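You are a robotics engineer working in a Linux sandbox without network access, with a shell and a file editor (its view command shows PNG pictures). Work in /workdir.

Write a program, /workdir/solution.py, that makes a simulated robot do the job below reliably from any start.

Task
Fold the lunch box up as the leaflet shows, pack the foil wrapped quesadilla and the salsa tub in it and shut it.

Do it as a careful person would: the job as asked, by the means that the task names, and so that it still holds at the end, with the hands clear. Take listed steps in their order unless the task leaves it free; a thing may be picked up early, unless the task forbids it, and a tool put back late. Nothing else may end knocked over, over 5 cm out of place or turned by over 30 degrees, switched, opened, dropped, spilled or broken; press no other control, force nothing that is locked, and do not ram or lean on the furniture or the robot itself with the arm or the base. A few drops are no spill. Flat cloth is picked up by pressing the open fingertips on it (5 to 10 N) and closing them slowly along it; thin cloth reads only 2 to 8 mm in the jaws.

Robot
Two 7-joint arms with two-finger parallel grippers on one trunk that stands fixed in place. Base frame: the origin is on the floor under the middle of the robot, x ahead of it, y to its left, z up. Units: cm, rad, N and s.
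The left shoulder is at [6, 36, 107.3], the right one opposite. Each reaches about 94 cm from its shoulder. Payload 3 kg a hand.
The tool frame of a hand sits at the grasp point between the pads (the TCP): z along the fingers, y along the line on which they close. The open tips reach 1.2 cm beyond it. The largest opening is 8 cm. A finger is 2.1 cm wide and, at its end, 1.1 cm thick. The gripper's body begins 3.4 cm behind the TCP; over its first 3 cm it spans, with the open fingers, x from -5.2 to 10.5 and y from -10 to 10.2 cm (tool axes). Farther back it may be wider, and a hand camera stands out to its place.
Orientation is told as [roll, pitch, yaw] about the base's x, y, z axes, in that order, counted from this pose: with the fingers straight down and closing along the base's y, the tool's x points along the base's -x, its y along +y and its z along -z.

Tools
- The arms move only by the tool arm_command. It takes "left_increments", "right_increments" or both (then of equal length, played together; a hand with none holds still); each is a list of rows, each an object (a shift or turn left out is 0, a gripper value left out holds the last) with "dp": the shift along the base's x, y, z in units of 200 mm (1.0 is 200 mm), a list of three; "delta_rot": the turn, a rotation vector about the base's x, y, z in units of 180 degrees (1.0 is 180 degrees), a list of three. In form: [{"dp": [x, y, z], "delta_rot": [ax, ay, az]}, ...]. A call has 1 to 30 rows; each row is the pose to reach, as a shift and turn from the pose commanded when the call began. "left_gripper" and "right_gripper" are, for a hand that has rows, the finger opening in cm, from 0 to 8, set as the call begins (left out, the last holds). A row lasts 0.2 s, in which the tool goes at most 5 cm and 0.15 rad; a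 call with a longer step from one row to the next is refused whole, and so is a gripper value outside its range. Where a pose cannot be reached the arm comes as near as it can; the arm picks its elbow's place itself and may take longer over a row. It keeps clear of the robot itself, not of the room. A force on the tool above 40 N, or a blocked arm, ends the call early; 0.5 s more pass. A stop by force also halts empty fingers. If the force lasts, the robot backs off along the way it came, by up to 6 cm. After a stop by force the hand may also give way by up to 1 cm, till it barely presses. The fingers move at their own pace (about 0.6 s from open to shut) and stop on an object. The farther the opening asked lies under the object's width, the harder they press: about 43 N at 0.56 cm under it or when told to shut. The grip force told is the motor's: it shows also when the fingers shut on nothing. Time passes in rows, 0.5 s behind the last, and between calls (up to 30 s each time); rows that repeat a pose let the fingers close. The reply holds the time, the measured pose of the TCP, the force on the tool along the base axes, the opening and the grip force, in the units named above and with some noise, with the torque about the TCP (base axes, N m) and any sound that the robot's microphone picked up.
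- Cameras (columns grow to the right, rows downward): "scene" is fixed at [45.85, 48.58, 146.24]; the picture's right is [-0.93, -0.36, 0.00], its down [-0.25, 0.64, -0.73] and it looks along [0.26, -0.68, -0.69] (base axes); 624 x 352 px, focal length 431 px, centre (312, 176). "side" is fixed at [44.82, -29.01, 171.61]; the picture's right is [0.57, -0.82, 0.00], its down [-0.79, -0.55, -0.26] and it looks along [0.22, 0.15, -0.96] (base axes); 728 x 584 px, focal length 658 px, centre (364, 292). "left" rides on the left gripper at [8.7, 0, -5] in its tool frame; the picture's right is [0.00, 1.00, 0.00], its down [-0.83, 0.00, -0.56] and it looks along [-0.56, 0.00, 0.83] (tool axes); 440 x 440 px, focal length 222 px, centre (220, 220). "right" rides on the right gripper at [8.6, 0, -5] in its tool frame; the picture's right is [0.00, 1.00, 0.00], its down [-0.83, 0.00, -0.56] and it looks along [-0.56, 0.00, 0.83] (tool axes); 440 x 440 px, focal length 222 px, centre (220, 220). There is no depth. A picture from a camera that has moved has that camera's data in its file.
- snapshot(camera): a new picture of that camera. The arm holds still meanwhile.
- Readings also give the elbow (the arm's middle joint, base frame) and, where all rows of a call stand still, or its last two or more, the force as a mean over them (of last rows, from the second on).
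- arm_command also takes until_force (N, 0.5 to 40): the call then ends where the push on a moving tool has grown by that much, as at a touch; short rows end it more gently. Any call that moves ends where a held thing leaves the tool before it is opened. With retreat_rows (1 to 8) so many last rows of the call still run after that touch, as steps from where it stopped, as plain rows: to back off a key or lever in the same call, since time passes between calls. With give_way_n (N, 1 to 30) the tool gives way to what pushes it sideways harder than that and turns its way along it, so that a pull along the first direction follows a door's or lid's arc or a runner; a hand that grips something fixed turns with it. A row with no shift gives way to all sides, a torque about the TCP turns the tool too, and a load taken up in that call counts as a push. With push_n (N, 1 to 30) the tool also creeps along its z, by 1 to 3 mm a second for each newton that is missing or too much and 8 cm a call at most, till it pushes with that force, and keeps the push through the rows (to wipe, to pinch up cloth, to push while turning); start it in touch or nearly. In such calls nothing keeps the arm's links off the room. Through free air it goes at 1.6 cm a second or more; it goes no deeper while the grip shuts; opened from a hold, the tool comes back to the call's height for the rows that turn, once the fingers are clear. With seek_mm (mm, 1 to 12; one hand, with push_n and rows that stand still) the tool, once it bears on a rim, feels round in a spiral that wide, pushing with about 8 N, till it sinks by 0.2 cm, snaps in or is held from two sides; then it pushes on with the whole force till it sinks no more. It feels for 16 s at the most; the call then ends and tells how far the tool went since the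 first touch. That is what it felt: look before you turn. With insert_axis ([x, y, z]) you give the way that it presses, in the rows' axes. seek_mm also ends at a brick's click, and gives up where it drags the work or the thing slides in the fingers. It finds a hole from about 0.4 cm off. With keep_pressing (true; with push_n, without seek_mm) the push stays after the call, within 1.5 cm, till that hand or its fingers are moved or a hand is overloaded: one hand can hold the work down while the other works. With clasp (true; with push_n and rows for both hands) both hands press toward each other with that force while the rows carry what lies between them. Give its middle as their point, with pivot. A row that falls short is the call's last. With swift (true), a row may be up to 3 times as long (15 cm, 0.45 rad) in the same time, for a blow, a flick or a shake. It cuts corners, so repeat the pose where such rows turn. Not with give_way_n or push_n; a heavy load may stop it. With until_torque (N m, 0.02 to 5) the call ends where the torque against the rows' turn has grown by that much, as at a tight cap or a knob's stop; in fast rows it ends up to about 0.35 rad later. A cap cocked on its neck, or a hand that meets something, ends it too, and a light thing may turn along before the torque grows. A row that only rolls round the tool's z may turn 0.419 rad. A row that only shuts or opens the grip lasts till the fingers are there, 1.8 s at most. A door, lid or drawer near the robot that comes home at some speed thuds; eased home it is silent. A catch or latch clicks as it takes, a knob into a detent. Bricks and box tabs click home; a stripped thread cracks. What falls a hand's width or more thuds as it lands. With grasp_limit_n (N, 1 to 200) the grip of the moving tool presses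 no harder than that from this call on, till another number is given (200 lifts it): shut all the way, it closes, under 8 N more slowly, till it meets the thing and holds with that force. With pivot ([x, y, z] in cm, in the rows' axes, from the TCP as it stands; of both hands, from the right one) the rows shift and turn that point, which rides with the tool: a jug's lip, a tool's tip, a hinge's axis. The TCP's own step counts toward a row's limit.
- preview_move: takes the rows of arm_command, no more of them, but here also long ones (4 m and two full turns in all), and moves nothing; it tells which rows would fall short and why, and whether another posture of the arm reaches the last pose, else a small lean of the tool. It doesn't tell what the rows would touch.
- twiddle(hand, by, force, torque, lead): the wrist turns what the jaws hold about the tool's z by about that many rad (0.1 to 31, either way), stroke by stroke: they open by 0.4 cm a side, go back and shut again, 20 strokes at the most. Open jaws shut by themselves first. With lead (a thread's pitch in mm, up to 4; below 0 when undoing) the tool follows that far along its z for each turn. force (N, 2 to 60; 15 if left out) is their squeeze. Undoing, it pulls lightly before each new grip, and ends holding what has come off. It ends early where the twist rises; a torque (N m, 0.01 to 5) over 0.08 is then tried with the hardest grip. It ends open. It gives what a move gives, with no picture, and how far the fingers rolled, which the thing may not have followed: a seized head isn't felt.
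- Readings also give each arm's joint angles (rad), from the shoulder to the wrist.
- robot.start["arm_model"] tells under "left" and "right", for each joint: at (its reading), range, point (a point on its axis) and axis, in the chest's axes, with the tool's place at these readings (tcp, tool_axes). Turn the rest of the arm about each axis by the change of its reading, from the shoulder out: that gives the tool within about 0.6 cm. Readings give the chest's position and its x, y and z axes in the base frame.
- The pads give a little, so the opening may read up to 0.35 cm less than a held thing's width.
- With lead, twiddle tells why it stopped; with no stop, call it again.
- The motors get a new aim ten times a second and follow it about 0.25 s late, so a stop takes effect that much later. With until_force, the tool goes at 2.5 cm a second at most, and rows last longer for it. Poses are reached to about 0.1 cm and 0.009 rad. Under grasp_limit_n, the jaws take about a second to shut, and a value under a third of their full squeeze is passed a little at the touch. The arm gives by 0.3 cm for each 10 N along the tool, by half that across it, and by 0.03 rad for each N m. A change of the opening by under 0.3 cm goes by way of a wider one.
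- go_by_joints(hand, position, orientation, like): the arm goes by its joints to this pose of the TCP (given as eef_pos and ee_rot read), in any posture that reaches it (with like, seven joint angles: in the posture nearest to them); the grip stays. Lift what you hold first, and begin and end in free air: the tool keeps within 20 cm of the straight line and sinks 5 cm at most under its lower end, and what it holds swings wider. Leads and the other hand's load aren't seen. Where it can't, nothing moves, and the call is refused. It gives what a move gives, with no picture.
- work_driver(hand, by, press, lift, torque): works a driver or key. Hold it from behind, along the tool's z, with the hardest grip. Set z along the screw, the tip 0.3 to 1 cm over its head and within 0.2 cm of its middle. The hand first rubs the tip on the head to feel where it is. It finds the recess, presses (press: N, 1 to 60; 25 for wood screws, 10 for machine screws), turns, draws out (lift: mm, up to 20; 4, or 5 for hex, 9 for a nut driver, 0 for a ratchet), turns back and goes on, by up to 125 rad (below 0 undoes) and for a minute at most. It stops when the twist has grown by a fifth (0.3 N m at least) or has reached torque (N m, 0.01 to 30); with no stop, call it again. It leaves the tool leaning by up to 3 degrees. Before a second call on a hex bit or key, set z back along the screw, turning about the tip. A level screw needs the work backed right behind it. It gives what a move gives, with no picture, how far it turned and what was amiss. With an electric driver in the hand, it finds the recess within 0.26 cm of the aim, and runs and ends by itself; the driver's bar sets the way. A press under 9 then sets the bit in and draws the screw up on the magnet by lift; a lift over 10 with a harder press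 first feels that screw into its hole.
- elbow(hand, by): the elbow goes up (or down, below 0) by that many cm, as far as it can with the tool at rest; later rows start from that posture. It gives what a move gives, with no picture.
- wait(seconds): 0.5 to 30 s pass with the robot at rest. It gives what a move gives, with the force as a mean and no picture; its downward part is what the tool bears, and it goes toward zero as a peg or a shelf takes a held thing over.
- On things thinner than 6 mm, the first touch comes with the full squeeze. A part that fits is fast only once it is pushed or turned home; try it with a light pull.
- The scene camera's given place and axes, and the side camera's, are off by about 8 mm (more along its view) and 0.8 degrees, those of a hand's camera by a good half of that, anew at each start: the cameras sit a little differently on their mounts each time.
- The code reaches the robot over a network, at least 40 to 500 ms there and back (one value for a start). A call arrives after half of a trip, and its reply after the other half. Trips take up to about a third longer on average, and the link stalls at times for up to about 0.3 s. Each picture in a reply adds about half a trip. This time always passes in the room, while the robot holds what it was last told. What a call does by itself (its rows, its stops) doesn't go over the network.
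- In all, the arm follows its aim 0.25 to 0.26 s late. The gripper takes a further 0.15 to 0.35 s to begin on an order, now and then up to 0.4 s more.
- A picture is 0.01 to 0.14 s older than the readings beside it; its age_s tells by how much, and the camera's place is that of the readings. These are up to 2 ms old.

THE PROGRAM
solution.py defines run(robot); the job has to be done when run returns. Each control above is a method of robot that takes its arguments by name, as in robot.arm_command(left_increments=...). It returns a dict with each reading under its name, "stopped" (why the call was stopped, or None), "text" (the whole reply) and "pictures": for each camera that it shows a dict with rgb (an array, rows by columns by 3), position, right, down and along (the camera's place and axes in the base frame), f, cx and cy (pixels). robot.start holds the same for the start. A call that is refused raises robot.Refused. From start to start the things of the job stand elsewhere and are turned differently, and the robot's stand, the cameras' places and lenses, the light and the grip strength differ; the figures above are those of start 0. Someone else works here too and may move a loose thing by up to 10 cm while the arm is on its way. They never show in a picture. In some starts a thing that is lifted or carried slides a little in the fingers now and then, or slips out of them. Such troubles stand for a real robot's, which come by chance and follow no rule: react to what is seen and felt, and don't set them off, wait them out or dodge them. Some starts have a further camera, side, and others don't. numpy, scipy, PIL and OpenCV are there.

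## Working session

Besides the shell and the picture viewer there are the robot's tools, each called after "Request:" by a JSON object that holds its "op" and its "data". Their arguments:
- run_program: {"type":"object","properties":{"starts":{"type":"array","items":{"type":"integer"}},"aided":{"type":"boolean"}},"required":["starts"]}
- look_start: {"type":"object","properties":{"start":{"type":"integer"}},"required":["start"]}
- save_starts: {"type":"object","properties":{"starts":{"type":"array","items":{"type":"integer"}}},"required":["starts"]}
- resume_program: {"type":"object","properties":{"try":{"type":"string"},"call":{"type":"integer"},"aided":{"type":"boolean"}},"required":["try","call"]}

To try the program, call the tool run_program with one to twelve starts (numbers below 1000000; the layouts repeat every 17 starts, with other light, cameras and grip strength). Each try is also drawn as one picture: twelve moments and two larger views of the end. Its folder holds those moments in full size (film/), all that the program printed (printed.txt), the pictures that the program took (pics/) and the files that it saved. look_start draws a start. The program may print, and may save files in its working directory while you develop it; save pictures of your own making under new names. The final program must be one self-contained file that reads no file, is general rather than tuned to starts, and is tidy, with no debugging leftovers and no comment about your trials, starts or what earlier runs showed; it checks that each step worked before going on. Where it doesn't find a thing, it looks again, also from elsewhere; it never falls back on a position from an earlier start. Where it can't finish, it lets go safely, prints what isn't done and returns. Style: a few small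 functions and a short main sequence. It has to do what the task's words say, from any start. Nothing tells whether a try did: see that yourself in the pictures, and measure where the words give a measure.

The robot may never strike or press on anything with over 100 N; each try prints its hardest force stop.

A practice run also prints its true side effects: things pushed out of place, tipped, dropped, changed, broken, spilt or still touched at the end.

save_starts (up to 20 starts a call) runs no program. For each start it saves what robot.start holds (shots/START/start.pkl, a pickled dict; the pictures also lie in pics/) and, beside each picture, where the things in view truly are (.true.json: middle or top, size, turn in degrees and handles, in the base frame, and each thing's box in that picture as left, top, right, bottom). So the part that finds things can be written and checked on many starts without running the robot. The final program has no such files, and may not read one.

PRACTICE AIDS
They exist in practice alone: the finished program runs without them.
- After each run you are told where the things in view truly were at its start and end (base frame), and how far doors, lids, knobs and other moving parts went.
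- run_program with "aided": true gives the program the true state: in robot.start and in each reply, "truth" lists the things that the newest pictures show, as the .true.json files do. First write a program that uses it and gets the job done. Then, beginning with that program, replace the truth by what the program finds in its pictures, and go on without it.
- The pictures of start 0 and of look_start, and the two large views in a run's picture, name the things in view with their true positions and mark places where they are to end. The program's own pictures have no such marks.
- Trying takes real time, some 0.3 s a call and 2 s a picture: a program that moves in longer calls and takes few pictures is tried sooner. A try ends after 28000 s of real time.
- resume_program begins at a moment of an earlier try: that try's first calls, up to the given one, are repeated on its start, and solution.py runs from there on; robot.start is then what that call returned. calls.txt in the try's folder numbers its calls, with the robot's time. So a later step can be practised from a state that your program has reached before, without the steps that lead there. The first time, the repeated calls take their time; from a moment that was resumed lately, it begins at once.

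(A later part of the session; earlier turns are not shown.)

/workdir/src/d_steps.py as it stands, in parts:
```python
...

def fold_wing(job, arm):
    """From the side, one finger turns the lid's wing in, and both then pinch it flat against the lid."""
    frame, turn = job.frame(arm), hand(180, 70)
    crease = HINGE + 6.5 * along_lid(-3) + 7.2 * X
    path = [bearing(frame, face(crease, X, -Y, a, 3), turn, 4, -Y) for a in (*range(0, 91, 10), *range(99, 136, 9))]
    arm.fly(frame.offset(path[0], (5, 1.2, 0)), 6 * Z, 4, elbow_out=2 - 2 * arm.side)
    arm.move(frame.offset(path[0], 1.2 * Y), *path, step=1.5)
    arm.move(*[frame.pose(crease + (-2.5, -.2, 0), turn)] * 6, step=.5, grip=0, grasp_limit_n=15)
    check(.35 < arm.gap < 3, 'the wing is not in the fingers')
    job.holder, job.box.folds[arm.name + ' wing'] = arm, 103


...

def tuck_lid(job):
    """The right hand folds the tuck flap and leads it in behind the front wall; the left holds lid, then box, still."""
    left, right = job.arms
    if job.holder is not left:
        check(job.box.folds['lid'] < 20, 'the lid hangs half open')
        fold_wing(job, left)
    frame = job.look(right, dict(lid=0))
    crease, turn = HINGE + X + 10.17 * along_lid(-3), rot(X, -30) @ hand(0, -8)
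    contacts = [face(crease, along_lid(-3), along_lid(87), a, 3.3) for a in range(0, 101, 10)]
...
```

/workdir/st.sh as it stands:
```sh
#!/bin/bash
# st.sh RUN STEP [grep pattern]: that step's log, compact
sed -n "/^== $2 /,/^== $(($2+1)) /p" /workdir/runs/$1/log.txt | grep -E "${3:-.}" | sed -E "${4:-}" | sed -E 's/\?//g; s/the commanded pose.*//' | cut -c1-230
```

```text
truly, at the end (base frame, cm): lunch box middle [49.4, -5.3, 74.1], turned -87.0 degrees; foil wrapped quesadilla middle [48.8, -3.2, 75.1], turned 5.0 degrees; lunch box inside top [49.8, -5.2, 74.3], turned -87.0 degrees; salsa tub middle [49.3, -7.9, 75.3], turned 34.0 degrees; lunch box right wall top middle [49.8, -13.3, 79.2], turned to 90.8 degrees (shut 90.0, open 0.0); lunch box left wall top middle [49.0, 2.8, 79.2], turned to 92.1 degrees (shut 90.0, open 0.0); lunch box right outer wall middle [49.8, -13.6, 76.7], turned to 89.4 degrees (shut 90.0, open 0.0); lunch box right lid wing middle [50.1, -12.0, 77.2], turned to 103.2 degrees (shut 90.0, open 0.0); lunch box right back ear middle [52.8, -13.1, 76.7], turned to 89.4 degrees (shut 90.0, open 0.0); lunch box right inner wall middle [49.7, -12.9, 76.7], turned to 88.4 degrees (shut 90.0, open 0.0); lunch box right front ear middle [46.6, -13.4, 76.7], turned to 89.4 degrees (shut 90.0, open 0.0); lunch box lid middle [49.7, -5.2, 79.0], turned to 95.2 degrees (shut 90.0, open 0.0); lunch box left outer wall middle [48.9, 3.1, 76.7], turned to 89.4 degrees (shut 90.0, open 0.0); lunch box left front ear middle [45.8, 2.6, 76.7], turned to 89.4 degrees (shut 90.0, open 0.0); lunch box left lid wing middle [49.4, 1.5, 77.2], turned to 103.3 degrees (shut 90.0, open 0.0); lunch box left inner wall middle [49.0, 2.4, 76.7], turned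 to 87.1 degrees (shut 90.0, open 0.0)
truly, parts that move: lunch box left outer wall turns from 90 (shut) to 0 (open) degrees: -0 at the start, -0.2 to 90.5 on the way, 89.4 at the end; lunch box back wall turns from 90 (shut) to 0 (open) degrees: -0 at the start, -0 to 137.4 on the way, 87.4 at the end; lunch box left back ear turns from 90 (shut) to 0 (open) degrees: 0 at the start, -3 to 161.7 on the way, 89.4 at the end; lunch box left wall top turns from 90 (shut) to 0 (open) degrees: 0 at the start, -0.2 to 99.1 on the way, 92.1 at the end; lunch box left front ear turns from 90 (shut) to 0 (open) degrees: -0 at the start, -0.2 to 166.2 on the way, 89.4 at the end; lunch box front wall turns from 90 (shut) to 0 (open) degrees: 0 at the start, 0 to 99.7 on the way, 86.9 at the end; lunch box left inner wall turns from 90 (shut) to 0 (open) degrees: 0 at the start, 0 to 109 on the way, 87.1 at the end; lunch box left lid wing turns from 90 (shut) to 0 (open) degrees: 0 at the start, 0 to 172 on the way, 103.3 at the end
The lunch box is folded, packed and shut.

start 96: the program ran to its end; ended at 982 s after 617 calls; force stops 0; side effects: none; picture: runs/104_start96/film.png
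truly, at the start (base frame, cm): lunch box middle [54.4, -9.3, 74.1], turned -123.0 degrees; foil wrapped quesadilla middle [51.4, -39.3, 74.8], turned -102.0 degrees; lunch box inside top [54.8, -9.5, 74.3], turned -123.0 degrees; salsa tub middle [49.0, -55.0, 75.0], turned -123.0 degrees; lunch box front wall middle [47.9, -5.0, 74.1], turned to 0.0 degrees (shut 90.0, open 0.0); lunch box left front ear middle [53.7, 3.5, 74.1], turned to -0.0 degrees (shut 90.0, open 0.0); lunch box right front ear middle [42.4, -13.6, 74.1], turned to -0.0 degrees (shut 90.0, open 0.0); lunch box left outer wall middle [60.4, -0.2, 74.1], turned to -0.0 degrees (shut 90.0, open 0.0); lunch box right outer wall middle [48.4, -18.4, 74.1], turned to -0.0 degrees (shut 90.0, open 0.0); lunch box left wall top middle [62.0, 2.2, 74.1], turned to 0.0 degrees (shut 90.0, open 0.0); lunch box back wall middle [60.9, -13.6, 74.1], turned to -0.0 degrees (shut 90.0, open 0.0); lunch box right wall top middle [46.8, -20.8, 74.1], turned to 0.0 degrees (shut 90.0, open 0.0); lunch box left inner wall middle [63.6, 4.6, 74.1], turned to 0.0 degrees (shut 90.0, open 0.0); lunch box left back ear middle [66.5, -4.9, 74.1], turned to 0.0 degrees (shut 90.0, open 0.0); lunch box right back ear middle [55.2, -22.1, 74.1], turned to 0.0 degrees (shut 90.0, open 0.0); lunch box right inner wall middle [45.3, -23.2, 74.1], turned to 0.0 degrees (shut 90.0, open 0.0)
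truly, at the end (base frame, cm): lunch box middle [49.3, -5.3, 74.1], turned -87.0 degrees; foil wrapped quesadilla middle [48.5, -3.1, 75.1], turned -176.0 degrees; lunch box inside top [49.7, -5.2, 74.3], turned -87.0 degrees; salsa tub middle [48.9, -7.9, 75.3], turned -58.0 degrees; lunch box right wall top middle [49.6, -13.3, 79.3], turned to 90.3 degrees (shut 90.0, open 0.0); lunch box right lid wing middle [49.6, -12.0, 78.1], turned to 103.2 degrees (shut 90.0, open 0.0); lunch box right front ear middle [46.5, -13.4, 76.7], turned to 89.4 degrees (shut 90.0, open 0.0); lunch box right outer wall middle [49.6, -13.6, 76.7], turned to 89.4 degrees (shut 90.0, open 0.0); lunch box right inner wall middle [49.6, -12.9, 76.7], turned to 88.9 degrees (shut 90.0, open 0.0); lunch box lid middle [49.6, -5.2, 79.9], turned to 85.1 degrees (shut 90.0, open 0.0); lunch box right back ear middle [52.7, -13.1, 76.6], turned to 89.4 degrees (shut 90.0, open 0.0); lunch box tuck flap middle [44.4, -5.5, 78.3], turned to 91.8 degrees (shut 90.0, open 0.0); lunch box front wall middle [43.9, -5.5, 76.7], turned to 86.8 degrees (shut 90.0, open 0.0); lunch box back wall middle [54.6, -5.0, 76.7], turned to 87.9 degrees (shut 90.0, open 0.0); lunch box left lid wing middle [49.0, 1.5, 78.1], turned to 103.3 degrees (shut 90.0, open 0.0); lunch box left wall top middle [48.9, 2.8, 79.2], turned to 91.8 degrees (shut 90.0, open 0.0)
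truly, parts that move: lunch box front wall turns from 90 (shut) to 0 (open) degrees: 0 at the start, 0 to 101.4 on the way, 86.8 at the end; lunch box left front ear turns from 90 (shut) to 0 (open) degrees: -0 at the start, -0.4 to 164.3 on the way, 89.4 at the end; lunch box right front ear turns from 90 (shut) to 0 (open) degrees: -0 at the start, -0 to 169.1 on the way, 89.4 at the end; lunch box left outer wall turns from 90 (shut) to 0 (open) degrees: -0 at the start, -0.4 to 90.5 on the way, 89.4 at the end; lunch box right outer wall turns from 90 (shut) to 0 (open) degrees: -0 at the start, -0 to 90.5 on the way, 89.4 at the end; lunch box left wall top turns from 90 (shut) to 0 (open) degrees: 0 at the start, -0.3 to 98.2 on the way, 91.8 at the end; lunch box back wall turns from 90 (shut) to 0 (open) degrees: -0 at the start, -0 to 137.7 on the way, 87.9 at the end; lunch box right wall top turns from 90 (shut) to 0 (open) degrees: 0 at the start, 0 to 92.3 on the way, 90.3 at the end
Stopped: the lid is not right down. Not done: shut lid

start 97: the program ran to its end; ended at 726 s after 450 calls; force stops 0; side effects: none; picture: runs/104_start97/film.png
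truly, at the start (base frame, cm): lunch box middle [48.9, -0.8, 74.1], turned -123.0 degrees; foil wrapped quesadilla middle [49.1, -41.9, 74.8], turned 27.0 degrees; lunch box inside top [49.2, -1.0, 74.3], turned -123.0 degrees; salsa tub middle [51.5, -23.0, 75.0], turned -61.0 degrees; lunch box leaflet middle [81.3, -2.9, 87.3], turned -76.0 degrees; lunch box left back ear middle [60.9, 3.6, 74.1], turned to 0.0 degrees (shut 90.0, open 0.0); lunch box left lid wing middle [66.8, -1.7, 74.1], turned to 0.0 degrees (shut 90.0, open 0.0); lunch box left inner wall middle [58.0, 13.1, 74.1], turned to 0.0 degrees (shut 90.0, open 0.0); lunch box left wall top middle [56.4, 10.8, 74.1], turned to 0.0 degrees (shut 90.0, open 0.0); lunch box left outer wall middle [54.8, 8.4, 74.1], turned to -0.0 degrees (shut 90.0, open 0.0); lunch box back wall middle [55.4, -5.0, 74.1], turned to -0.0 degrees (shut 90.0, open 0.0); lunch box lid middle [61.8, -9.2, 74.1], turned to -0.0 degrees (shut 90.0, open 0.0); lunch box left front ear middle [48.1, 12.0, 74.1], turned to -0.0 degrees (shut 90.0, open 0.0); lunch box tuck flap middle [67.9, -13.2, 74.1], turned to -0.0 degrees (shut 90.0, open 0.0); red lid middle [55.6, 26.2, 75.2], turned 90.0 degrees; lunch box front wall middle [42.4, 3.5, 74.1], turned to 0.0 degrees (shut 90.0, open 0.0)
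truly, at the end (base frame, cm): lunch box middle [49.6, -5.3, 74.1], turned -90.0 degrees; foil wrapped quesadilla middle [49.1, -3.2, 75.1], turned 4.0 degrees; lunch box inside top [50.0, -5.3, 74.3], turned -90.0 degrees; salsa tub middle [48.7, -7.9, 75.3], turned -62.0 degrees; lunch box right wall top middle [49.6, -13.4, 79.2], turned to 90.6 degrees (shut 90.0, open 0.0); lunch box right outer wall middle [49.6, -13.7, 76.7], turned to 89.4 degrees (shut 90.0, open 0.0); lunch box right lid wing middle [49.8, -12.1, 77.2], turned to 103.2 degrees (shut 90.0, open 0.0); lunch box right back ear middle [52.6, -13.3, 76.6], turned to 89.4 degrees (shut 90.0, open 0.0); lunch box right inner wall middle [49.6, -13.0, 76.7], turned to 88.6 degrees (shut 90.0, open 0.0); lunch box left wall top middle [49.5, 2.7, 79.2], turned to 92.3 degrees (shut 90.0, open 0.0); lunch box right front ear middle [46.5, -13.4, 76.7], turned to 89.4 degrees (shut 90.0, open 0.0); lunch box lid middle [49.8, -5.3, 79.0], turned to 93.7 degrees (shut 90.0, open 0.0); lunch box left outer wall middle [49.5, 3.0, 76.7], turned to 89.4 degrees (shut 90.0, open 0.0); lunch box left front ear middle [46.4, 2.6, 76.7], turned to 89.4 degrees (shut 90.0, open 0.0); lunch box left lid wing middle [49.7, 1.4, 77.2], turned to 103.2 degrees (shut 90.0, open 0.0); lunch box left inner wall middle [49.5, 2.3, 76.7], turned to 86.9 degrees (shut 90.0, open 0.0)
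truly, parts that move: lunch box left back ear turns from 90 (shut) to 0 (open) degrees: 0 at the start, -3.2 to 159.9 on the way, 89.4 at the end; lunch box left lid wing turns from 90 (shut) to 0 (open) degrees: 0 at the start, 0 to 172 on the way, 103.2 at the end; lunch box left inner wall turns from 90 (shut) to 0 (open) degrees: 0 at the start, 0 to 108.2 on the way, 86.9 at the end; lunch box left wall top turns from 90 (shut) to 0 (open) degrees: 0 at the start, -0.2 to 98.8 on the way, 92.3 at the end; lunch box left outer wall turns from 90 (shut) to 0 (open) degrees: -0 at the start, -0 to 90.5 on the way, 89.4 at the end; lunch box back wall turns from 90 (shut) to 0 (open) degrees: -0 at the start, -0 to 137.9 on the way, 88.9 at the end; lunch box lid turns from 90 (shut) to 0 (open) degrees: -0 at the start, -0.3 to 93.7 on the way, 93.7 at the end; lunch box left front ear turns from 90 (shut) to 0 (open) degrees: -0 at the start, -0.3 to 164.9 on the way, 89.4 at the end
The lunch box is folded, packed and shut.

start 83: the program ran to its end; ended at 1195 s after 681 calls; force stops 0; side effects: none; picture: runs/104_start83/film.png
truly, at the start (base frame, cm): lunch box middle [61.4, -16.3, 74.1], turned 15.0 degrees; foil wrapped quesadilla middle [46.3, -39.7, 74.8], turned 166.0 degrees; lunch box inside top [61.3, -15.9, 74.3], turned 15.0 degrees; salsa tub middle [57.3, -42.5, 75.0], turned 18.0 degrees; lunch box left lid wing middle [48.6, -3.6, 74.1], turned to 0.0 degrees (shut 90.0, open 0.0); lunch box left back ear middle [49.5, -11.6, 74.1], turned to 0.0 degrees (shut 90.0, open 0.0); lunch box lid middle [57.4, -1.4, 74.1], turned to -0.0 degrees (shut 90.0, open 0.0); lunch box back wall middle [59.4, -8.7,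 74.1], turned to -0.0 degrees (shut 90.0, open 0.0); lunch box tuck flap middle [55.5, 5.7, 74.1], turned to -0.0 degrees (shut 90.0, open 0.0); lunch box left outer wall middle [50.9, -19.1, 74.1], turned to -0.0 degrees (shut 90.0, open 0.0); lunch box left wall top middle [48.1, -19.9, 74.1], turned to 0.0 degrees (shut 90.0, open 0.0); lunch box left inner wall middle [45.4, -20.6, 74.1], turned to 0.0 degrees (shut 90.0, open 0.0); lunch box right lid wing middle [66.1, 1.1, 74.1], turned to 0.0 degrees (shut 90.0, open 0.0); white lid middle [48.0, 16.2, 75.2], turned 90.0 degrees; lunch box right back ear middle [69.3, -6.2, 74.1], turned to 0.0 degrees (shut 90.0, open 0.0); green lid middle [56.8, 16.2, 75.2], turned 90.0 degrees
truly, at the end (base frame, cm): lunch box middle [49.1, -4.8, 74.1], turned -89.0 degrees; foil wrapped quesadilla middle [48.4, -2.9, 75.1], turned -178.0 degrees; lunch box inside top [49.5, -4.8, 74.3], turned -89.0 degrees; salsa tub middle [48.4, -7.4, 75.3], turned 22.0 degrees; lunch box right wall top middle [49.3, -12.8, 79.2], turned to 91.1 degrees (shut 90.0, open 0.0); lunch box right lid wing middle [49.3, -11.6, 78.1], turned to 103.2 degrees (shut 90.0, open 0.0); lunch box right front ear middle [46.1, -12.9, 76.7], turned to 89.4 degrees (shut 90.0, open 0.0); lunch box right outer wall middle [49.3, -13.2, 76.7], turned to 89.4 degrees (shut 90.0, open 0.0); lunch box right inner wall middle [49.3, -12.5, 76.7], turned to 88.1 degrees (shut 90.0, open 0.0); lunch box lid middle [49.5, -4.8, 79.9], turned to 84.9 degrees (shut 90.0, open 0.0); lunch box right back ear middle [52.3, -12.8, 76.6], turned to 89.4 degrees (shut 90.0, open 0.0); lunch box tuck flap middle [44.3, -4.9, 78.3], turned to 91.8 degrees (shut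 90.0, open 0.0); lunch box front wall middle [43.7, -4.9, 76.7], turned to 86.3 degrees (shut 90.0, open 0.0); lunch box back wall middle [54.5, -4.7, 76.7], turned to 88.1 degrees (shut 90.0, open 0.0); lunch box left lid wing middle [49.0, 2.0, 78.1], turned to 103.2 degrees (shut 90.0, open 0.0); lunch box left wall top middle [49.0, 3.2, 79.2], turned to 92.1 degrees (shut 90.0, open 0.0)
truly, parts that move: lunch box left lid wing turns from 90 (shut) to 0 (open) degrees: 0 at the start, 0 to 172 on the way, 103.2 at the end; lunch box left back ear turns from 90 (shut) to 0 (open) degrees: 0 at the start, -3.1 to 161 on the way, 89.4 at the end; lunch box lid turns from 90 (shut) to 0 (open) degrees: -0 at the start, -0.4 to 85.4 on the way, 84.9 at the end; lunch box back wall turns from 90 (shut) to 0 (open) degrees: -0 at the start, -0.1 to 137.7 on the way, 88.1 at the end; lunch box tuck flap turns from 90 (shut) to 0 (open) degrees: -0 at the start, -0 to 117.5 on the way, 91.8 at the end; lunch box left outer wall turns from 90 (shut) to 0 (open) degrees: -0 at the start, -0.2 to 90.5 on the way, 89.4 at the end; lunch box left wall top turns from 90 (shut) to 0 (open) degrees: 0 at the start, -0.3 to 98.8 on the way, 92.1 at the end; lunch box left inner wall turns from 90 (shut) to 0 (open) degrees: 0 at the start, 0 to 110.4 on the way, 87 at the end
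Stopped: the lid is not right down. Not done: shut lid

start 88: the program ran to its end; ended at 824 s after 461 calls; force stops 0; side effects: none; picture: runs/104_start88/film.png
truly, at the start (base frame, cm): lunch box middle [56.2, -9.9, 74.1], turned -32.0 degrees; foil wrapped quesadilla middle [47.5, -27.1, 74.8], turned -76.0 degrees; lunch box inside top [56.4, -9.5, 74.3], turned -32.0 degrees; salsa tub middle [55.1, -38.1, 75.0], turned 59.0 degrees; lunch box left back ear middle [51.6, 2.1, 74.1], turned to 0.0 degrees (shut 90.0, open 0.0); lunch box left lid wing middle [56.9, 8.1, 74.1], turned to 0.0 degrees (shut 90.0, open 0.0); lunch box left outer wall middle [47.0, -4.0, 74.1], turned to -0.0 degrees (shut 90.0, open 0.0); lunch box left wall top middle [44.5, -2.5, 74.1], turned to 0.0 degrees (shut 90.0, open 0.0); lunch box left inner wall middle [42.2, -1.0, 74.1], turned to 0.0 degrees (shut 90.0, open 0.0); lunch box back wall middle [60.4, -3.2, 74.1], turned to -0.0 degrees (shut 90.0, open 0.0); lunch box lid middle [64.4, 3.2, 74.1], turned to -0.0 degrees (shut 90.0, open 0.0); green lid middle [51.8, 21.2, 75.2], turned 90.0 degrees; white lid middle [43.0, 21.2, 75.2], turned 90.0 degrees; lunch box left front ear middle [43.4, -10.9, 74.1], turned to -0.0 degrees (shut 90.0, open 0.0); lunch box tuck flap middle [68.3, 9.4, 74.1], turned to -0.0 degrees (shut 90.0, open 0.0); red lid middle [60.6, 21.2, 75.2], turned 90.0 degrees
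truly, at the end (base frame, cm): lunch box middle [49.1, -5.4, 74.1], turned -89.0 degrees; foil wrapped quesadilla middle [48.6, -3.0, 75.1], turned 3.0 degrees; lunch box inside top [49.5, -5.4, 74.3], turned -89.0 degrees; salsa tub middle [48.6, -7.9, 75.3], turned 61.0 degrees; lunch box right wall top middle [49.3, -13.5, 79.3], turned to 89.5 degrees (shut 90.0, open 0.0); lunch box right outer wall middle [49.3, -13.8, 76.7], turned to 89.4 degrees (shut 90.0, open 0.0); lunch box right lid wing middle [49.4, -12.2, 77.2], turned to 103.3 degrees (shut 90.0, open 0.0); lunch box right inner wall middle [49.2, -13.1, 76.8], turned to 89.7 degrees (shut 90.0, open 0.0); lunch box right back ear middle [52.3, -13.4, 76.6], turned to 89.4 degrees (shut 90.0, open 0.0); lunch box left wall top middle [49.0, 2.6, 79.2], turned to 92.3 degrees (shut 90.0, open 0.0); lunch box right front ear middle [46.1, -13.5, 76.7], turned to 89.4 degrees (shut 90.0, open 0.0); lunch box lid middle [49.3, -5.4, 79.0], turned to 93.4 degrees (shut 90.0, open 0.0); lunch box left outer wall middle [49.0, 2.9, 76.7], turned to 89.4 degrees (shut 90.0, open 0.0); lunch box left front ear middle [45.8, 2.5, 76.7], turned to 89.4 degrees (shut 90.0, open 0.0); lunch box left lid wing middle [49.2, 1.3, 77.2], turned to 103.3 degrees (shut 90.0, open 0.0); lunch box left inner wall middle [49.0, 2.2, 76.7], turned to 86.9 degrees (shut 90.0, open 0.0)
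truly, parts that move: lunch box left back ear turns from 90 (shut) to 0 (open) degrees: 0 at the start, -3 to 156.8 on the way, 89.4 at the end; lunch box left lid wing turns from 90 (shut) to 0 (open) degrees: 0 at the start, 0 to 172 on the way, 103.3 at the end; lunch box left outer wall turns from 90 (shut) to 0 (open) degrees: -0 at the start, -0 to 90.5 on the way, 89.4 at the end; lunch box left wall top turns from 90 (shut) to 0 (open) degrees: 0 at the start, -0.2 to 97.5 on the way, 92.3 at the end; lunch box left inner wall turns from 90 (shut) to 0 (open) degrees: 0 at the start, 0 to 110.9 on the way, 86.9 at the end; lunch box back wall turns from 90 (shut) to 0 (open) degrees: -0 at the start, -0 to 137.6 on the way, 89.2 at the end; lunch box lid turns from 90 (shut) to 0 (open) degrees: -0 at the start, -0.3 to 93.4 on the way, 93.4 at the end; lunch box left front ear turns from 90 (shut) to 0 (open) degrees: -0 at the start, -0.4 to 169.2 on the way, 89.4 at the end
The lunch box is folded, packed and shut.

start 95: the program ran to its end; ended at 1259 s after 653 calls; force stops 0; side effects: none; picture: runs/104_start95/film.png
truly, at the start (base frame, cm): lunch box middle [53.8, -22.3, 74.1], turned -13.0 degrees; foil wrapped quesadilla middle [48.8, -44.0, 74.8], turned -19.0 degrees; lunch box inside top [53.9, -21.9, 74.3], turned -13.0 degrees; salsa tub middle [38.9, -34.1, 75.0], turned 96.0 degrees; lunch box left lid wing middle [48.6, -5.1, 74.1], turned to 0.0 degrees (shut 90.0, open 0.0); lunch box left back ear middle [45.6, -12.4, 74.1], turned to 0.0 degrees (shut 90.0, open 0.0); lunch box lid middle [57.4, -7.2, 74.1], turned to -0.0 degrees (shut 90.0, open 0.0); lunch box back wall middle [55.6, -14.7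, 74.1], turned to -0.0 degrees (shut 90.0, open 0.0); lunch box tuck flap middle [59.0, -0.2, 74.1], turned to -0.0 degrees (shut 90.0, open 0.0); lunch box left outer wall middle [43.2, -19.8, 74.1], turned to -0.0 degrees (shut 90.0, open 0.0); lunch box left wall top middle [40.4, -19.1, 74.1], turned to 0.0 degrees (shut 90.0, open 0.0); lunch box left inner wall middle [37.6, -18.4, 74.1], turned to 0.0 degrees (shut 90.0, open 0.0); lunch box right lid wing middle [66.2, -9.2, 74.1], turned to 0.0 degrees (shut 90.0, open 0.0); lunch box left front ear middle [42.1, -27.4, 74.1], turned to -0.0 degrees (shut 90.0, open 0.0); lunch box right back ear middle [65.6, -17.2, 74.1], turned to 0.0 degrees (shut 90.0, open 0.0); lunch box front wall middle [52.0, -29.8, 74.1], turned to 0.0 degrees (shut 90.0, open 0.0)
truly, at the end (base frame, cm): lunch box middle [49.1, -5.0, 74.1], turned -89.0 degrees; foil wrapped quesadilla middle [48.2, -2.9, 75.1], turned 5.0 degrees; lunch box inside top [49.5, -5.0, 74.3], turned -89.0 degrees; salsa tub middle [48.4, -7.6, 75.3], turned 98.0 degrees; lunch box right wall top middle [49.2, -13.1, 79.3], turned to 81.2 degrees (shut 90.0, open 0.0); lunch box right lid wing middle [49.4, -11.8, 78.1], turned to 103.2 degrees (shut 90.0, open 0.0); lunch box right front ear middle [46.1, -13.1, 76.7], turned to 89.4 degrees (shut 90.0, open 0.0); lunch box right outer wall middle [49.2, -13.4, 76.7], turned to 89.5 degrees (shut 90.0, open 0.0); lunch box right inner wall middle [49.2, -12.7, 76.9], turned to 97.9 degrees (shut 90.0, open 0.0); lunch box lid middle [49.6, -5.0, 79.9], turned to 86.3 degrees (shut 90.0, open 0.0); lunch box right back ear middle [52.3, -13.0, 76.7], turned to 89.4 degrees (shut 90.0, open 0.0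); lunch box tuck flap middle [44.3, -5.1, 78.3], turned to 90.2 degrees (shut 90.0, open 0.0); lunch box front wall middle [43.7, -5.1, 76.7], turned to 86.3 degrees (shut 90.0, open 0.0); lunch box back wall middle [54.5, -5.0, 76.7], turned to 86.7 degrees (shut 90.0, open 0.0); lunch box left lid wing middle [49.2, 1.7, 78.1], turned to 103.3 degrees (shut 90.0, open 0.0); lunch box left wall top middle [49.0, 3.0, 79.3], turned to 88.5 degrees (shut 90.0, open 0.0)
truly, parts that move: lunch box left lid wing turns from 90 (shut) to 0 (open) degrees: 0 at the start, 0 to 172 on the way, 103.3 at the end; lunch box left back ear turns from 90 (shut) to 0 (open) degrees: 0 at the start, -2.9 to 161.1 on the way, 89.4 at the end; lunch box lid turns from 90 (shut) to 0 (open) degrees: -0 at the start, -0.3 to 86.8 on the way, 86.3 at the end; lunch box back wall turns from 90 (shut) to 0 (open) degrees: -0 at the start, -0 to 137.7 on the way, 86.7 at the end; lunch box tuck flap turns from 90 (shut) to 0 (open) degrees: -0 at the start, -0 to 117.5 on the way, 90.2 at the end; lunch box left outer wall turns from 90 (shut) to 0 (open) degrees: -0 at the start, -0.1 to 90.5 on the way, 89.4 at the end; lunch box left wall top turns from 90 (shut) to 0 (open) degrees: 0 at the start, -0.3 to 91.2 on the way, 88.5 at the end; lunch box left inner wall turns from 90 (shut) to 0 (open) degrees: 0 at the start, 0 to 109.3 on the way, 90.7 at the end
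Stopped: the lid is not right down. Not done: shut lid

start 91: the program ran to its end; ended at 1126 s after 631 calls; force stops 0; side effects: none; picture: runs/104_start91/film.png
truly, at the start (base frame, cm): lunch box middle [42.9, -1.3, 74.1], turned -84.0 degrees; foil wrapped quesadilla middle [42.5, -31.4, 74.8], turned 116.0 degrees; lunch box inside top [43.3, -1.3, 74.3], turned -84.0 degrees; salsa tub middle [51.9, -25.3, 75.0], turned -7.0 degrees; lunch box leaflet middle [81.8, -0.1, 87.3], turned -73.0 degrees; lunch box left lid wing middle [57.3, 9.4, 74.1], turned to 0.0 degrees (shut 90.0, open 0.0); lunch box tuck flap middle [65.4, 1.2, 74.1], turned to -0.0 degrees (shut 90.0, open 0.0); lunch box lid middle [58.2, 0.4, 74.1], turned to -0.0 degrees (shut 90.0, open 0.0); lunch box left back ear middle [49.3, 9.7, 74.1], turned to 0.0 degrees (shut 90.0, open 0.0); lunch box back wall middle [50.6, -0.5, 74.1], turned to -0.0 degrees (shut 90.0, open 0.0); red lid middle [55.6, 26.2, 75.2], turned 90.0 degrees; lunch box right lid wing middle [59.3, -8.6, 74.1], turned to 0.0 degrees (shut 90.0, open 0.0); lunch box left outer wall middle [41.7, 9.5, 74.1], turned to -0.0 degrees (shut 90.0, open 0.0); lunch box left wall top middle [41.3, 12.4, 74.1], turned to 0.0 degrees (shut 90.0, open 0.0); green lid middle [46.8, 26.2, 75.2], turned 90.0 degrees; lunch box right back ear middle [51.6, -10.7, 74.1], turned to 0.0 degrees (shut 90.0, open 0.0)
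truly, at the end (base frame, cm): lunch box middle [49.3, -5.2, 74.1], turned -88.0 degrees; foil wrapped quesadilla middle [48.7, -3.2, 75.1], turned -176.0 degrees; lunch box inside top [49.7, -5.2, 74.3], turned -88.0 degrees; salsa tub middle [48.8, -7.8, 75.3], turned -5.0 degrees; lunch box right wall top middle [49.5, -13.2, 79.3], turned to 90.5 degrees (shut 90.0, open 0.0); lunch box right lid wing middle [49.4, -12.0, 78.1], turned to 103.2 degrees (shut 90.0, open 0.0); lunch box right front ear middle [46.4, -13.3, 76.7], turned to 89.4 degrees (shut 90.0, open 0.0); lunch box right outer wall middle [49.6, -13.5, 76.7], turned to 89.4 degrees (shut 90.0, open 0.0); lunch box right inner wall middle [49.5, -12.8, 76.7], turned to 88.7 degrees (shut 90.0, open 0.0); lunch box lid middle [49.6, -5.2, 79.9], turned to 83.3 degrees (shut 90.0, open 0.0); lunch box right back ear middle [52.5, -13.1, 76.6], turned to 89.4 degrees (shut 90.0, open 0.0); lunch box tuck flap middle [44.4, -5.3, 78.3], turned to 93.8 degrees (shut 90.0, open 0.0); lunch box front wall middle [43.9, -5.3, 76.7], turned to 86.7 degrees (shut 90.0, open 0.0); lunch box back wall middle [54.6, -5.0, 76.7], turned to 89.7 degrees (shut 90.0, open 0.0); lunch box left lid wing middle [49.1, 1.6, 78.1], turned to 103.3 degrees (shut 90.0, open 0.0); lunch box left wall top middle [49.1, 2.8, 79.2], turned to 92.3 degrees (shut 90.0, open 0.0)
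truly, parts that move: lunch box left lid wing turns from 90 (shut) to 0 (open) degrees: 0 at the start, 0 to 172 on the way, 103.3 at the end; lunch box tuck flap turns from 90 (shut) to 0 (open) degrees: -0 at the start, -0 to 117.5 on the way, 93.8 at the end; lunch box lid turns from 90 (shut) to 0 (open) degrees: -0 at the start, -0.3 to 83.7 on the way, 83.3 at the end; lunch box left back ear turns from 90 (shut) to 0 (open) degrees: 0 at the start, -3.1 to 160.2 on the way, 89.4 at the end; lunch box back wall turns from 90 (shut) to 0 (open) degrees: -0 at the start, -0 to 137.8 on the way, 89.7 at the end; lunch box right lid wing turns from 90 (shut) to 0 (open) degrees: 0 at the start, 0 to 172 on the way, 103.2 at the end; lunch box left outer wall turns from 90 (shut) to 0 (open) degrees: -0 at the start, -0 to 90.5 on the way, 89.4 at the end; lunch box left wall top turns from 90 (shut) to 0 (open) degrees: 0 at the start, -0.3 to 98.7 on the way, 92.3 at the end
Stopped: the lid is not right down. Not done: shut lid
```

```bash
cd /workdir; for d in runs/104_start* runs/098_start58 runs/098_start66 runs/098_start82; do echo "## $d $(tail -1 $d/printed.txt | cut -c1-30)"; awk '/^== /{s=$2} s>=12 && /^\[/{ if (match($0,/Q\([^)]*\)/)) {q=substr($0,RSTART+2,RLENGTH-3); split(q,a,","); if (a[2]!=p) {printf "%s:%s=%s ", s, $2, a[2]; p=a[2]}}} END{print ""}' $d/log.txt | sed 's/fold_wing/fw/g; s/tuck_lid/tl/g;s/leave_/l_/g' | cut -c1-420; done
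```

```text
## runs/104_start101 The lunch box is folded, packe
12:pack:12=-0.1 12:lower:3=0.0 14:fws:6=-0.1 14:fw:5=0.0 14:fw:5=-0.1 14:fw:6=-0.2 14:fw:5=-0.3 14:fw:6=-0.4 14:l_wing:1=-0.3 14:l_wing:2=-0.4 15:tl:11=-0.5 
## runs/104_start83 Stopped: the lid is not right 
12:pack:12=0.1 12:lower:3=0.2 12:l_food:1=0.1 13:l_food:1=0.2 14:fws:6=0.0 14:fw:6=-0.1 14:fws:9=-0.2 14:fw:5=-0.3 14:fw:6=-0.4 14:l_wing:1=-0.5 15:tl:6=-0.6 15:tl:11=-0.7 15:close:1=-0.6 15:tl:26=-0.7 
## runs/104_start86 Stopped: the lid is not right 
12:lower:3=0.2 14:fws:6=0.1 14:fw:5=0.0 14:fw:5=0.1 14:fw:5=0.0 14:fws:9=-0.1 14:fw:6=-0.3 15:tl:6=-0.4 15:tl:10=-0.5 15:close:1=-0.6 15:tl:26=-0.5 
## runs/104_start87 Stopped: the lid is not right 
12:pack:12=-0.2 12:lower:3=-0.1 14:fw:5=-0.2 14:fws:8=-0.3 14:fw:5=-0.4 14:fw:6=-0.5 14:fw:7=-0.6 14:l_wing:1=-0.7 14:l_wing:2=-0.6 15:tl:6=-0.8 15:tl:10=-0.7 15:close:1=-0.8 15:tl:26=-0.7 15:shut_lid:7=-0.8 15:shut_lid:7=-0.7 
## runs/104_start88 The lunch box is folded, packe
12:pack:12=-0.3 12:lower:3=0.2 14:fws:6=0.0 14:fw:5=0.1 14:fw:5=0.0 14:fw:6=-0.1 14:fw:7=0.0 14:fws:8=-0.1 14:fw:5=-0.2 14:fw:6=-0.3 14:l_wing:1=-0.4 14:l_wing:2=-0.5 15:tl:6=-0.4 15:tl:11=-0.5 
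## runs/104_start89 Stopped: the lid is not right 
12:pack:12=-0.2 12:lower:3=0.2 13:l_food:1=0.1 14:fws:6=-0.0 14:fw:5=0.1 14:fw:5=-0.0 14:fw:6=-0.1 14:fw:7=-0.2 14:fws:9=-0.1 14:fw:5=-0.4 14:fw:6=-0.5 14:fw:7=-0.6 15:tl:6=-0.5 15:tl:10=-0.6 15:tl:20=-0.7 15:close:1=-0.6 15:shut_lid:7=-0.7 15:shut_lid:9=-0.6 15:shut_lid:7=-0.7 15:shut_lid:7=-0.6 15:shut_lid:7=-0.7 
## runs/104_start90 The lunch box is folded, packe
12:lower:3=0.1 13:pack:10=0.2 13:pack:12=0.1 14:fw:5=-0.0 14:fw:5=0.1 14:fw:6=-0.0 14:fw:7=-0.1 14:fws:8=0.0 14:fws:9=-0.1 14:fw:6=-0.3 14:fw:7=-0.4 15:tl:6=-0.3 15:tl:10=-0.4 15:tl:10=-0.3 15:tl:11=-0.4 15:close:1=-0.5 15:shut_lid:7=-0.4 
## runs/104_start91 Stopped: the lid is not right 
12:pack:12=0.1 12:lower:3=0.2 14:fws:6=0.1 14:fw:5=0.0 14:fw:5=0.1 14:fw:5=0.0 14:fw:5=-0.1 14:fw:6=-0.3 14:l_wing:1=-0.4 15:tl:6=-0.5 15:tl:11=-0.6 15:tl:24=-0.5 
## runs/104_start94 Stopped: the lid is not right 
12:pack:12=0.2 12:lower:3=0.1 14:fws:6=0.0 14:fw:5=-0.1 14:fw:7=-0.2 14:fws:8=-0.3 14:fw:5=-0.4 14:fw:6=-0.6 14:fw:7=-0.5 14:l_wing:1=-0.7 15:tl:10=-0.8 15:tl:11=-0.6 15:close:1=-0.7 15:close:1=-0.6 15:tl:26=-0.7 15:shut_lid:7=-0.6 15:shut_lid:7=-0.7 15:shut_lid:7=-0.6 
## runs/104_start95 Stopped: the lid is not right 
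12:pack:12=-0.1 12:lower:3=-0.3 12:l_food:1=-0.2 14:fw:5=-0.3 14:fw:7=-0.4 14:fws:9=-0.6 14:fw:5=-0.7 14:fw:6=-0.8 15:tl:6=-0.9 15:tl:11=-0.8 15:l_wing:2=-0.9 15:shut_lid:7=-0.8 15:shut_lid:9=-0.9 
## runs/104_start96 Stopped: the lid is not right 
12:pack:12=0.2 14:fws:6=0.1 14:fw:5=0.2 14:fw:5=0.1 14:fw:5=0.0 14:fw:5=0.1 14:fw:6=0.0 14:fws:8=-0.1 14:fws:8=-0.0 14:fw:5=-0.2 14:fw:6=-0.4 14:l_wing:1=-0.5 15:tl:10=-0.6 15:tl:24=-0.7 15:close:1=-0.6 15:tl:26=-0.7 15:shut_lid:7=-0.6 15:shut_lid:7=-0.7 15:shut_lid:9=-0.6 15:shut_lid:7=-0.7 
## runs/104_start97 The lunch box is folded, packe
12:pack:12=-0.1 12:lower:3=0.2 12:l_food:1=0.3 14:fws:6=0.2 14:fw:5=0.1 14:fw:7=0.0 14:fws:8=-0.1 14:fw:5=-0.2 14:fw:6=-0.3 14:l_wing:1=-0.4 15:tl:6=-0.5 
## runs/098_start58 The lunch box is folded, packe
12:pack:10=0.1 12:lower:3=0.7 14:fw:5=0.6 14:fw:5=0.7 14:fw:5=0.6 14:fw:7=0.5 14:fws:8=0.4 14:fw:5=0.3 14:fw:6=0.1 14:fw:7=0.2 14:l_wing:1=0.1 14:l_wing:2=0.0 15:tl:10=-0.1 15:tl:10=-0.0 15:tl:11=-0.1 15:close:1=-0.0 15:close:1=-0.1 15:shut_lid:7=0.0 
## runs/098_start66 The lunch box is folded, packe
12:pack:10=-0.2 12:lower:3=0.7 14:fw:5=0.6 14:fw:7=0.5 14:fw:5=0.4 14:fw:6=0.2 14:l_wing:2=0.1 15:tl:6=0.2 15:tl:10=0.1 15:tl:10=0.0 15:tl:11=0.2 15:l_wing:2=0.1 
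## runs/098_start82 The lunch box is folded, packe
12:pack:10=0.1 12:lower:3=0.7 12:l_food:1=0.8 14:fws:6=0.5 14:fw:6=0.4 14:fw:5=0.3 14:fw:7=0.1 14:l_wing:1=0.0 15:tl:10=-0.1 15:tl:24=-0.0 
```

```bash
cd /workdir && ./st.sh 104_start86 12 . 's/BW=.*@/@/' | tail -14; ./st.sh 098_start58 12 . 's/BW=.*@/@/' | tail -12
```

```text
[374] pick:27 r[35.7 17.3 2.0] F[0.6 -0.0 -0.7] g4.43 | @48.0,-5.0,-90 Q[65.9, -40.7, 74.8]-180 T[52.1, -40.5, 75.0]120
[375] pick:30 r[35.7 17.2 4.9] F[-0.8 0.3 -1.2] g4.43 | @48.0,-5.0,-90 Q[65.9, -40.7, 77.8]-180 T[52.1, -40.5, 75.0]120
[376] pack:10 r[20.1 -1.2 5.1] F[-1.0 0.5 -1.1] g4.43 | @48.0,-5.0,-90 Q[47.5, -25.1, 78.0]179 T[52.1, -40.5, 75.0]120
[377] pack:11 | @48.0,-5.0,-90 Q[47.5, -25.1, 78.0]179 T[52.1, -40.5, 75.0]120
   FIT pack:11 lunch box q=0.93 err [0.02 0.17 0.  ] 1.3 prior [0.06 0.22]
[378] pack:12 r[15.1 -0.3 8.6] F[0.6 -0.3 -0.6] g4.43 | @48.0,-5.0,-90 Q[48.4, -20.1, 81.5]-179 T[52.1, -40.5, 75.0]120
[379] pack:12 r[-2.1 -0.7 8.7] F[-0.1 0.3 -0.3] g4.43 | @48.0,-5.0,-90 Q(-2.1,0.0,7.5) T[52.1, -40.5, 75.0]120
[380] lower:3 r[-2.1 -0.5 3.0] F[-0.8 0.0 -0.1] g4.43 | @48.2,-5.0,-90 Q(-2.1,0.2,1.9) T[52.1, -40.5, 75.0]120
   STOP stopped in row 20 (right hand): the force on the tool changed by as much as was asked; 
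   FAILED check:2 stopped in row 20 (right hand): the force on the tool changed by as much as was asked; 
[381] leave_food:1 r[-2.1 -0.6 3.0] F[-0.8 0.8 2.2] g5.07 | @48.2,-5.0,-90 Q(-2.1,0.2,1.1) T[52.1, -40.5, 75.0]120
[382] leave_food:2 r[-2.0 -0.5 6.9] F[-0.3 -0.2 -1.0] g5.07 | @48.2,-5.0,-90 Q(-2.1,0.2,1.1) T[52.1, -40.5, 75.0]120
[383] pack:16 r[22.3 -2.6 10.1] F[-0.3 -0.6 -0.2] g5.07 | @48.2,-5.0,-90 Q(-2.1,0.2,1.1) T[52.1, -40.5, 75.0]120
== 13 pack t 717.7
[345] pick:27 r[38.2 4.2 1.9] F[0.7 -0.1 0.4] g4.49 | @48.1,-4.9,-90 Q[53.0, -43.1, 74.8]-180 T[36.2, -51.5, 75.0]-162
[346] pick:30 r[38.1 4.3 4.8] F[-0.3 -0.3 -0.4] g4.49 | @48.1,-4.9,-90 Q[53.0, -43.0, 77.7]-180 T[36.2, -51.5, 75.0]-162
[347] pack:8 r[19.9 -1.1 5.2] F[0.3 0.6 -0.8] g4.49 | @48.1,-4.9,-90 Q[47.6, -24.8, 78.1]178 T[36.2, -51.5, 75.0]-162
[348] pack:9 | @48.1,-4.9,-90 Q[47.6, -24.8, 78.1]178 T[36.2, -51.5, 75.0]-162
   FIT pack:9 lunch box q=0.92 err [ 0.14  0.16 -0.03] 1.8 prior [-0.07  0.15]
[349] pack:10 r[15.0 -0.2 8.7] F[-0.5 -0.5 -1.0] g4.49 | @48.1,-4.9,-90 Q[48.5, -19.9, 81.6]-179 T[36.2, -51.5, 75.0]-162
[350] pack:10 r[2.1 -0.5 8.8] F[0.0 0.3 -0.8] g4.49 | @48.1,-4.9,-90 Q(2.1,0.1,7.7) T[36.2, -51.5, 75.0]-162
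[351] lower:3 r[2.1 0.1 2.4] F[-0.5 -0.7 -0.1] g4.49 | @48.4,-4.9,-90 Q(2.1,0.7,1.3) T[36.2, -51.5, 75.0]-162
[352] leave_food:1 r[2.2 0.0 2.4] F[0.2 0.1 -0.2] g5.08 | @48.4,-4.9,-90 Q(2.2,0.7,1.1) T[36.2, -51.5, 75.0]-162
[353] leave_food:2 r[2.2 0.1 6.4] F[-0.1 0.6 -0.1] g5.08 | @48.4,-4.9,-90 Q(2.2,0.7,1.1) T[36.2, -51.5, 75.0]-162
[354] pack:14 l[17.6 1.9 24.2] F[-0.2 0.3 0.5] g2.49 r[22.2 -2.3 10.1] F[0.0 0.6 -0.4] g5.08 | @48.4,-4.9,-90 Q(2.2,0.7,1.1) T[36.2, -51.5, 75.0]-162
== 13 pack t 587.1
```

```bash
cd /workdir && for d in runs/104_start* runs/098_start* runs/09[5-7]_start*; do echo -n "$(basename $d): "; awk '/^== /{s=$2} s>=12 && s<=13 && /lower:3/{ sub(/\|.*@/,"@"); sub(/^[^ ]* lower:3 /,""); sub(/T\[.*/,""); printf "%s:%s ", s, $0; getline; if ($0 ~ /STOP/) printf "STOP%s ", $5} END{print ""}' $d/log.txt | cut -c1-230; done 2>/dev/null | head -40
```

```text
104_start101: 12:r[-1.9 -0.7 3.0] F[0.2 -0.6 -0.3] g4.46 @48.3,-5.0,-90 Q(-2.0,0.0,1.9)  STOP20 13:r[2.4 -0.3 3.5] F[-0.9 0.2 -0.2] g4.10 @48.3,-4.9,-90 Q(-1.9,0.0,1.1) T(2.4,0.1,2.3) 
104_start83: 12:r[-1.9 -0.7 3.1] F[0.8 -0.7 -0.1] g4.46 @48.1,-4.8,-90 Q(-1.9,0.2,1.9)  STOP19 13:r[2.2 0.2 3.6] F[0.0 0.3 -0.2] g4.15 @48.1,-4.8,-90 Q(-1.9,0.1,1.1) T(2.2,-0.1,2.3) 
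104_start86: 12:r[-2.1 -0.5 3.0] F[-0.8 0.0 -0.1] g4.43 @48.2,-5.0,-90 Q(-2.1,0.2,1.9)  STOP20 13:r[2.5 -0.1 3.5] F[0.1 -1.0 -0.6] g4.15 @48.2,-5.0,-90 Q(-2.1,0.2,1.1) T(2.5,-0.0,2.2) 
104_start87: 12:r[-2.0 -0.8 3.0] F[-0.0 -0.6 0.4] g4.46 @48.3,-4.9,-90 Q(-2.0,-0.1,2.0)  STOP20 13:r[2.5 -0.0 3.6] F[0.0 0.1 0.1] g4.13 @48.3,-4.9,-90 Q(-2.0,-0.1,1.1) T(2.5,-0.0,2.3) 
104_start88: 12:r[-2.2 -0.6 3.1] F[0.0 0.1 0.5] g4.45 @48.2,-5.0,-90 Q(-2.2,0.2,1.8)  STOP21 13:r[2.4 0.1 3.6] F[-0.4 0.4 0.1] g4.11 @48.2,-5.0,-90 Q(-2.2,0.2,1.1) T(2.4,0.1,2.3) 
104_start89: 12:r[-2.0 -0.6 3.1] F[-0.1 0.7 0.7] g4.41 @48.1,-4.9,-90 Q(-2.0,0.2,1.9)  STOP20 13:r[2.6 -0.2 3.4] F[-0.3 -0.8 -0.1] g4.11 @48.1,-4.9,-90 Q(-2.0,0.2,1.1) T(2.5,-0.1,2.2) 
104_start90: 12:r[-1.9 -0.6 3.0] F[0.2 0.8 -0.2] g4.47 @48.1,-4.9,-90 Q(-2.0,0.1,1.9)  STOP20 13:r[2.7 -0.3 3.6] F[0.2 -0.5 0.1] g4.11 @46.7,-2.6,-95 Q(-1.9,0.1,1.1) T(2.7,-0.2,2.2) 
104_start91: 12:r[-2.0 -0.7 3.0] F[0.8 -1.0 0.5] g4.44 @48.1,-4.9,-90 Q(-2.0,0.2,2.0)  STOP19 13:r[2.5 -0.1 3.5] F[0.4 -0.5 -0.1] g4.10 @48.1,-4.9,-90 Q(-2.0,0.2,1.1) T(2.5,-0.0,2.2) 
104_start94: 12:r[-2.0 -0.7 3.0] F[-0.6 -0.3 -0.4] g4.42 @48.2,-4.9,-90 Q(-2.0,0.1,1.9)  STOP19 13:r[2.5 0.0 3.4] F[0.3 0.3 -0.3] g4.11 @48.2,-4.9,-90 Q(-2.0,0.1,1.1) T(2.5,0.2,2.3) 
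104_start95: 12:r[-1.9 -0.9 3.1] F[0.2 -1.5 0.2] g4.43 @48.5,-4.8,-90 Q(-1.9,-0.3,2.0)  STOP20 13:r[2.5 -0.2 3.4] F[0.3 -0.6 -0.9] g4.13 @48.5,-4.8,-90 Q(-2.0,-0.2,1.1) T(2.5,-0.1,2.2) 
104_start96: 12:r[-2.1 -0.5 3.1] F[0.8 -0.0 0.4] g4.45 @47.9,-4.9,-90 Q(-2.1,0.2,1.9)  STOP19 13:r[2.6 0.0 3.4] F[0.8 -0.6 -0.2] g4.12 @47.9,-4.9,-90 Q(-2.1,0.2,1.1) T(2.6,0.2,2.1) 
104_start97: 12:r[-2.0 -0.5 3.0] F[1.3 0.1 0.0] g4.46 @48.6,-4.9,-91 Q(-2.0,0.2,1.9)  STOP22 13:r[2.4 -0.1 3.5] F[0.1 0.3 -0.2] g4.12 @48.6,-4.9,-91 Q(-2.0,0.3,1.1) T(2.4,-0.1,2.3) 
098_start41: 12:r[2.2 -0.1 2.4] F[0.2 0.8 -0.2] g4.43 @48.5,-4.9,-90 Q(2.2,0.8,1.3)  13:r[-2.5 -0.2 3.4] F[-0.5 0.0 -0.6] g4.13 @48.5,-4.9,-90 Q(2.2,0.8,1.1) T(-2.5,-0.1,2.1) 
098_start44: 12:r[2.0 0.1 2.4] F[0.9 -0.3 0.2] g4.47 @47.9,-4.9,-90 Q(2.0,0.7,1.3)  13:r[-2.3 -0.0 3.5] F[-0.7 1.0 0.0] g4.07 @47.9,-4.9,-90 Q(2.0,0.7,1.1) T(-2.2,-0.2,2.3) 
098_start58: 12:r[2.1 0.1 2.4] F[-0.5 -0.7 -0.1] g4.49 @48.4,-4.9,-90 Q(2.1,0.7,1.3)  13:r[-2.2 -0.1 3.6] F[0.4 -0.2 0.5] g4.10 @48.4,-4.9,-90 Q(2.2,0.7,1.1) T(-2.2,-0.2,2.2) 
098_start66: 12:r[2.2 0.0 2.3] F[-1.2 1.3 1.3] g4.44 @48.3,-5.0,-90 Q(2.2,0.7,1.3)  13:r[-2.5 -0.0 3.4] F[1.0 -0.2 0.4] g4.17 @48.3,-5.0,-90 Q(2.2,0.7,1.1) T(-2.5,-0.1,2.2) 
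098_start68: 12:r[2.2 0.2 2.3] F[-0.2 0.0 0.9] g4.46 @48.1,-5.1,-89 Q(2.1,0.8,1.3)  13:r[-2.5 -0.4 3.4] F[0.7 -0.9 -0.4] g4.11 @48.1,-5.1,-89 Q(2.2,0.8,1.1) T(-2.5,-0.6,2.1) 
098_start71: 12:r[2.1 0.0 2.5] F[0.8 -0.2 -0.6] g4.46 @48.2,-4.9,-89 Q(2.1,0.7,1.3)  13:r[-2.5 -0.1 3.5] F[-0.1 0.3 -0.5] g4.11 @48.2,-4.9,-89 Q(2.1,0.7,1.1) T(-2.4,-0.3,2.3) 
098_start74: 12:l[17.5 1.9 24.2] F[-0.2 -0.2 -0.3] g2.48 r[2.0 -0.2 2.5] F[0.4 0.4 -0.4] g4.46 @48.6,-5.0,-90 Q(2.0,0.7,1.2)  13:r[-2.5 -0.3 3.6] F[-0.3 -0.3 -0.3] g4.11 @48.6,-5.0,-90 Q(2.0,0.7,1.1) T(-2.4,-0.1,2.3) 
098_start76: 12:r[2.4 -0.0 2.4] F[-0.7 0.8 0.1] g4.40 @48.3,-5.0,-90 Q(2.4,0.7,1.2)  13:r[-2.6 -0.0 3.7] F[-0.5 1.2 -1.4] g4.11 @48.3,-5.0,-90 Q(2.4,0.7,1.1) T(-2.6,0.0,2.5) 
098_start79: 
098_start80: 
098_start81: 12:r[2.1 0.0 2.5] F[-0.3 -0.5 0.2] g4.46 @48.3,-5.0,-89 Q(2.0,0.7,1.3)  13:r[-2.6 -0.2 3.3] F[0.0 0.1 0.9] g4.12 @48.3,-5.0,-89 Q(2.0,0.7,1.1) T(-2.6,-0.2,2.2) 
098_start82: 12:r[2.0 -0.0 2.4] F[0.2 -0.7 0.3] g4.47 @48.4,-5.0,-89 Q(2.0,0.7,1.3)  13:r[-2.4 -0.0 3.5] F[-0.6 -0.6 0.4] g4.16 @48.4,-5.0,-89 Q(1.9,0.8,1.1) T(-2.4,-0.1,2.2) 
095_start36: 096_start34: 
097_start36: 
097_start41: 
097_start43: 
097_start44: 
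097_start48: 
097_start52: 
097_start53: 
097_start55: 
097_start56: 
097_start58: 
097_start66: 
097_start67: 
```

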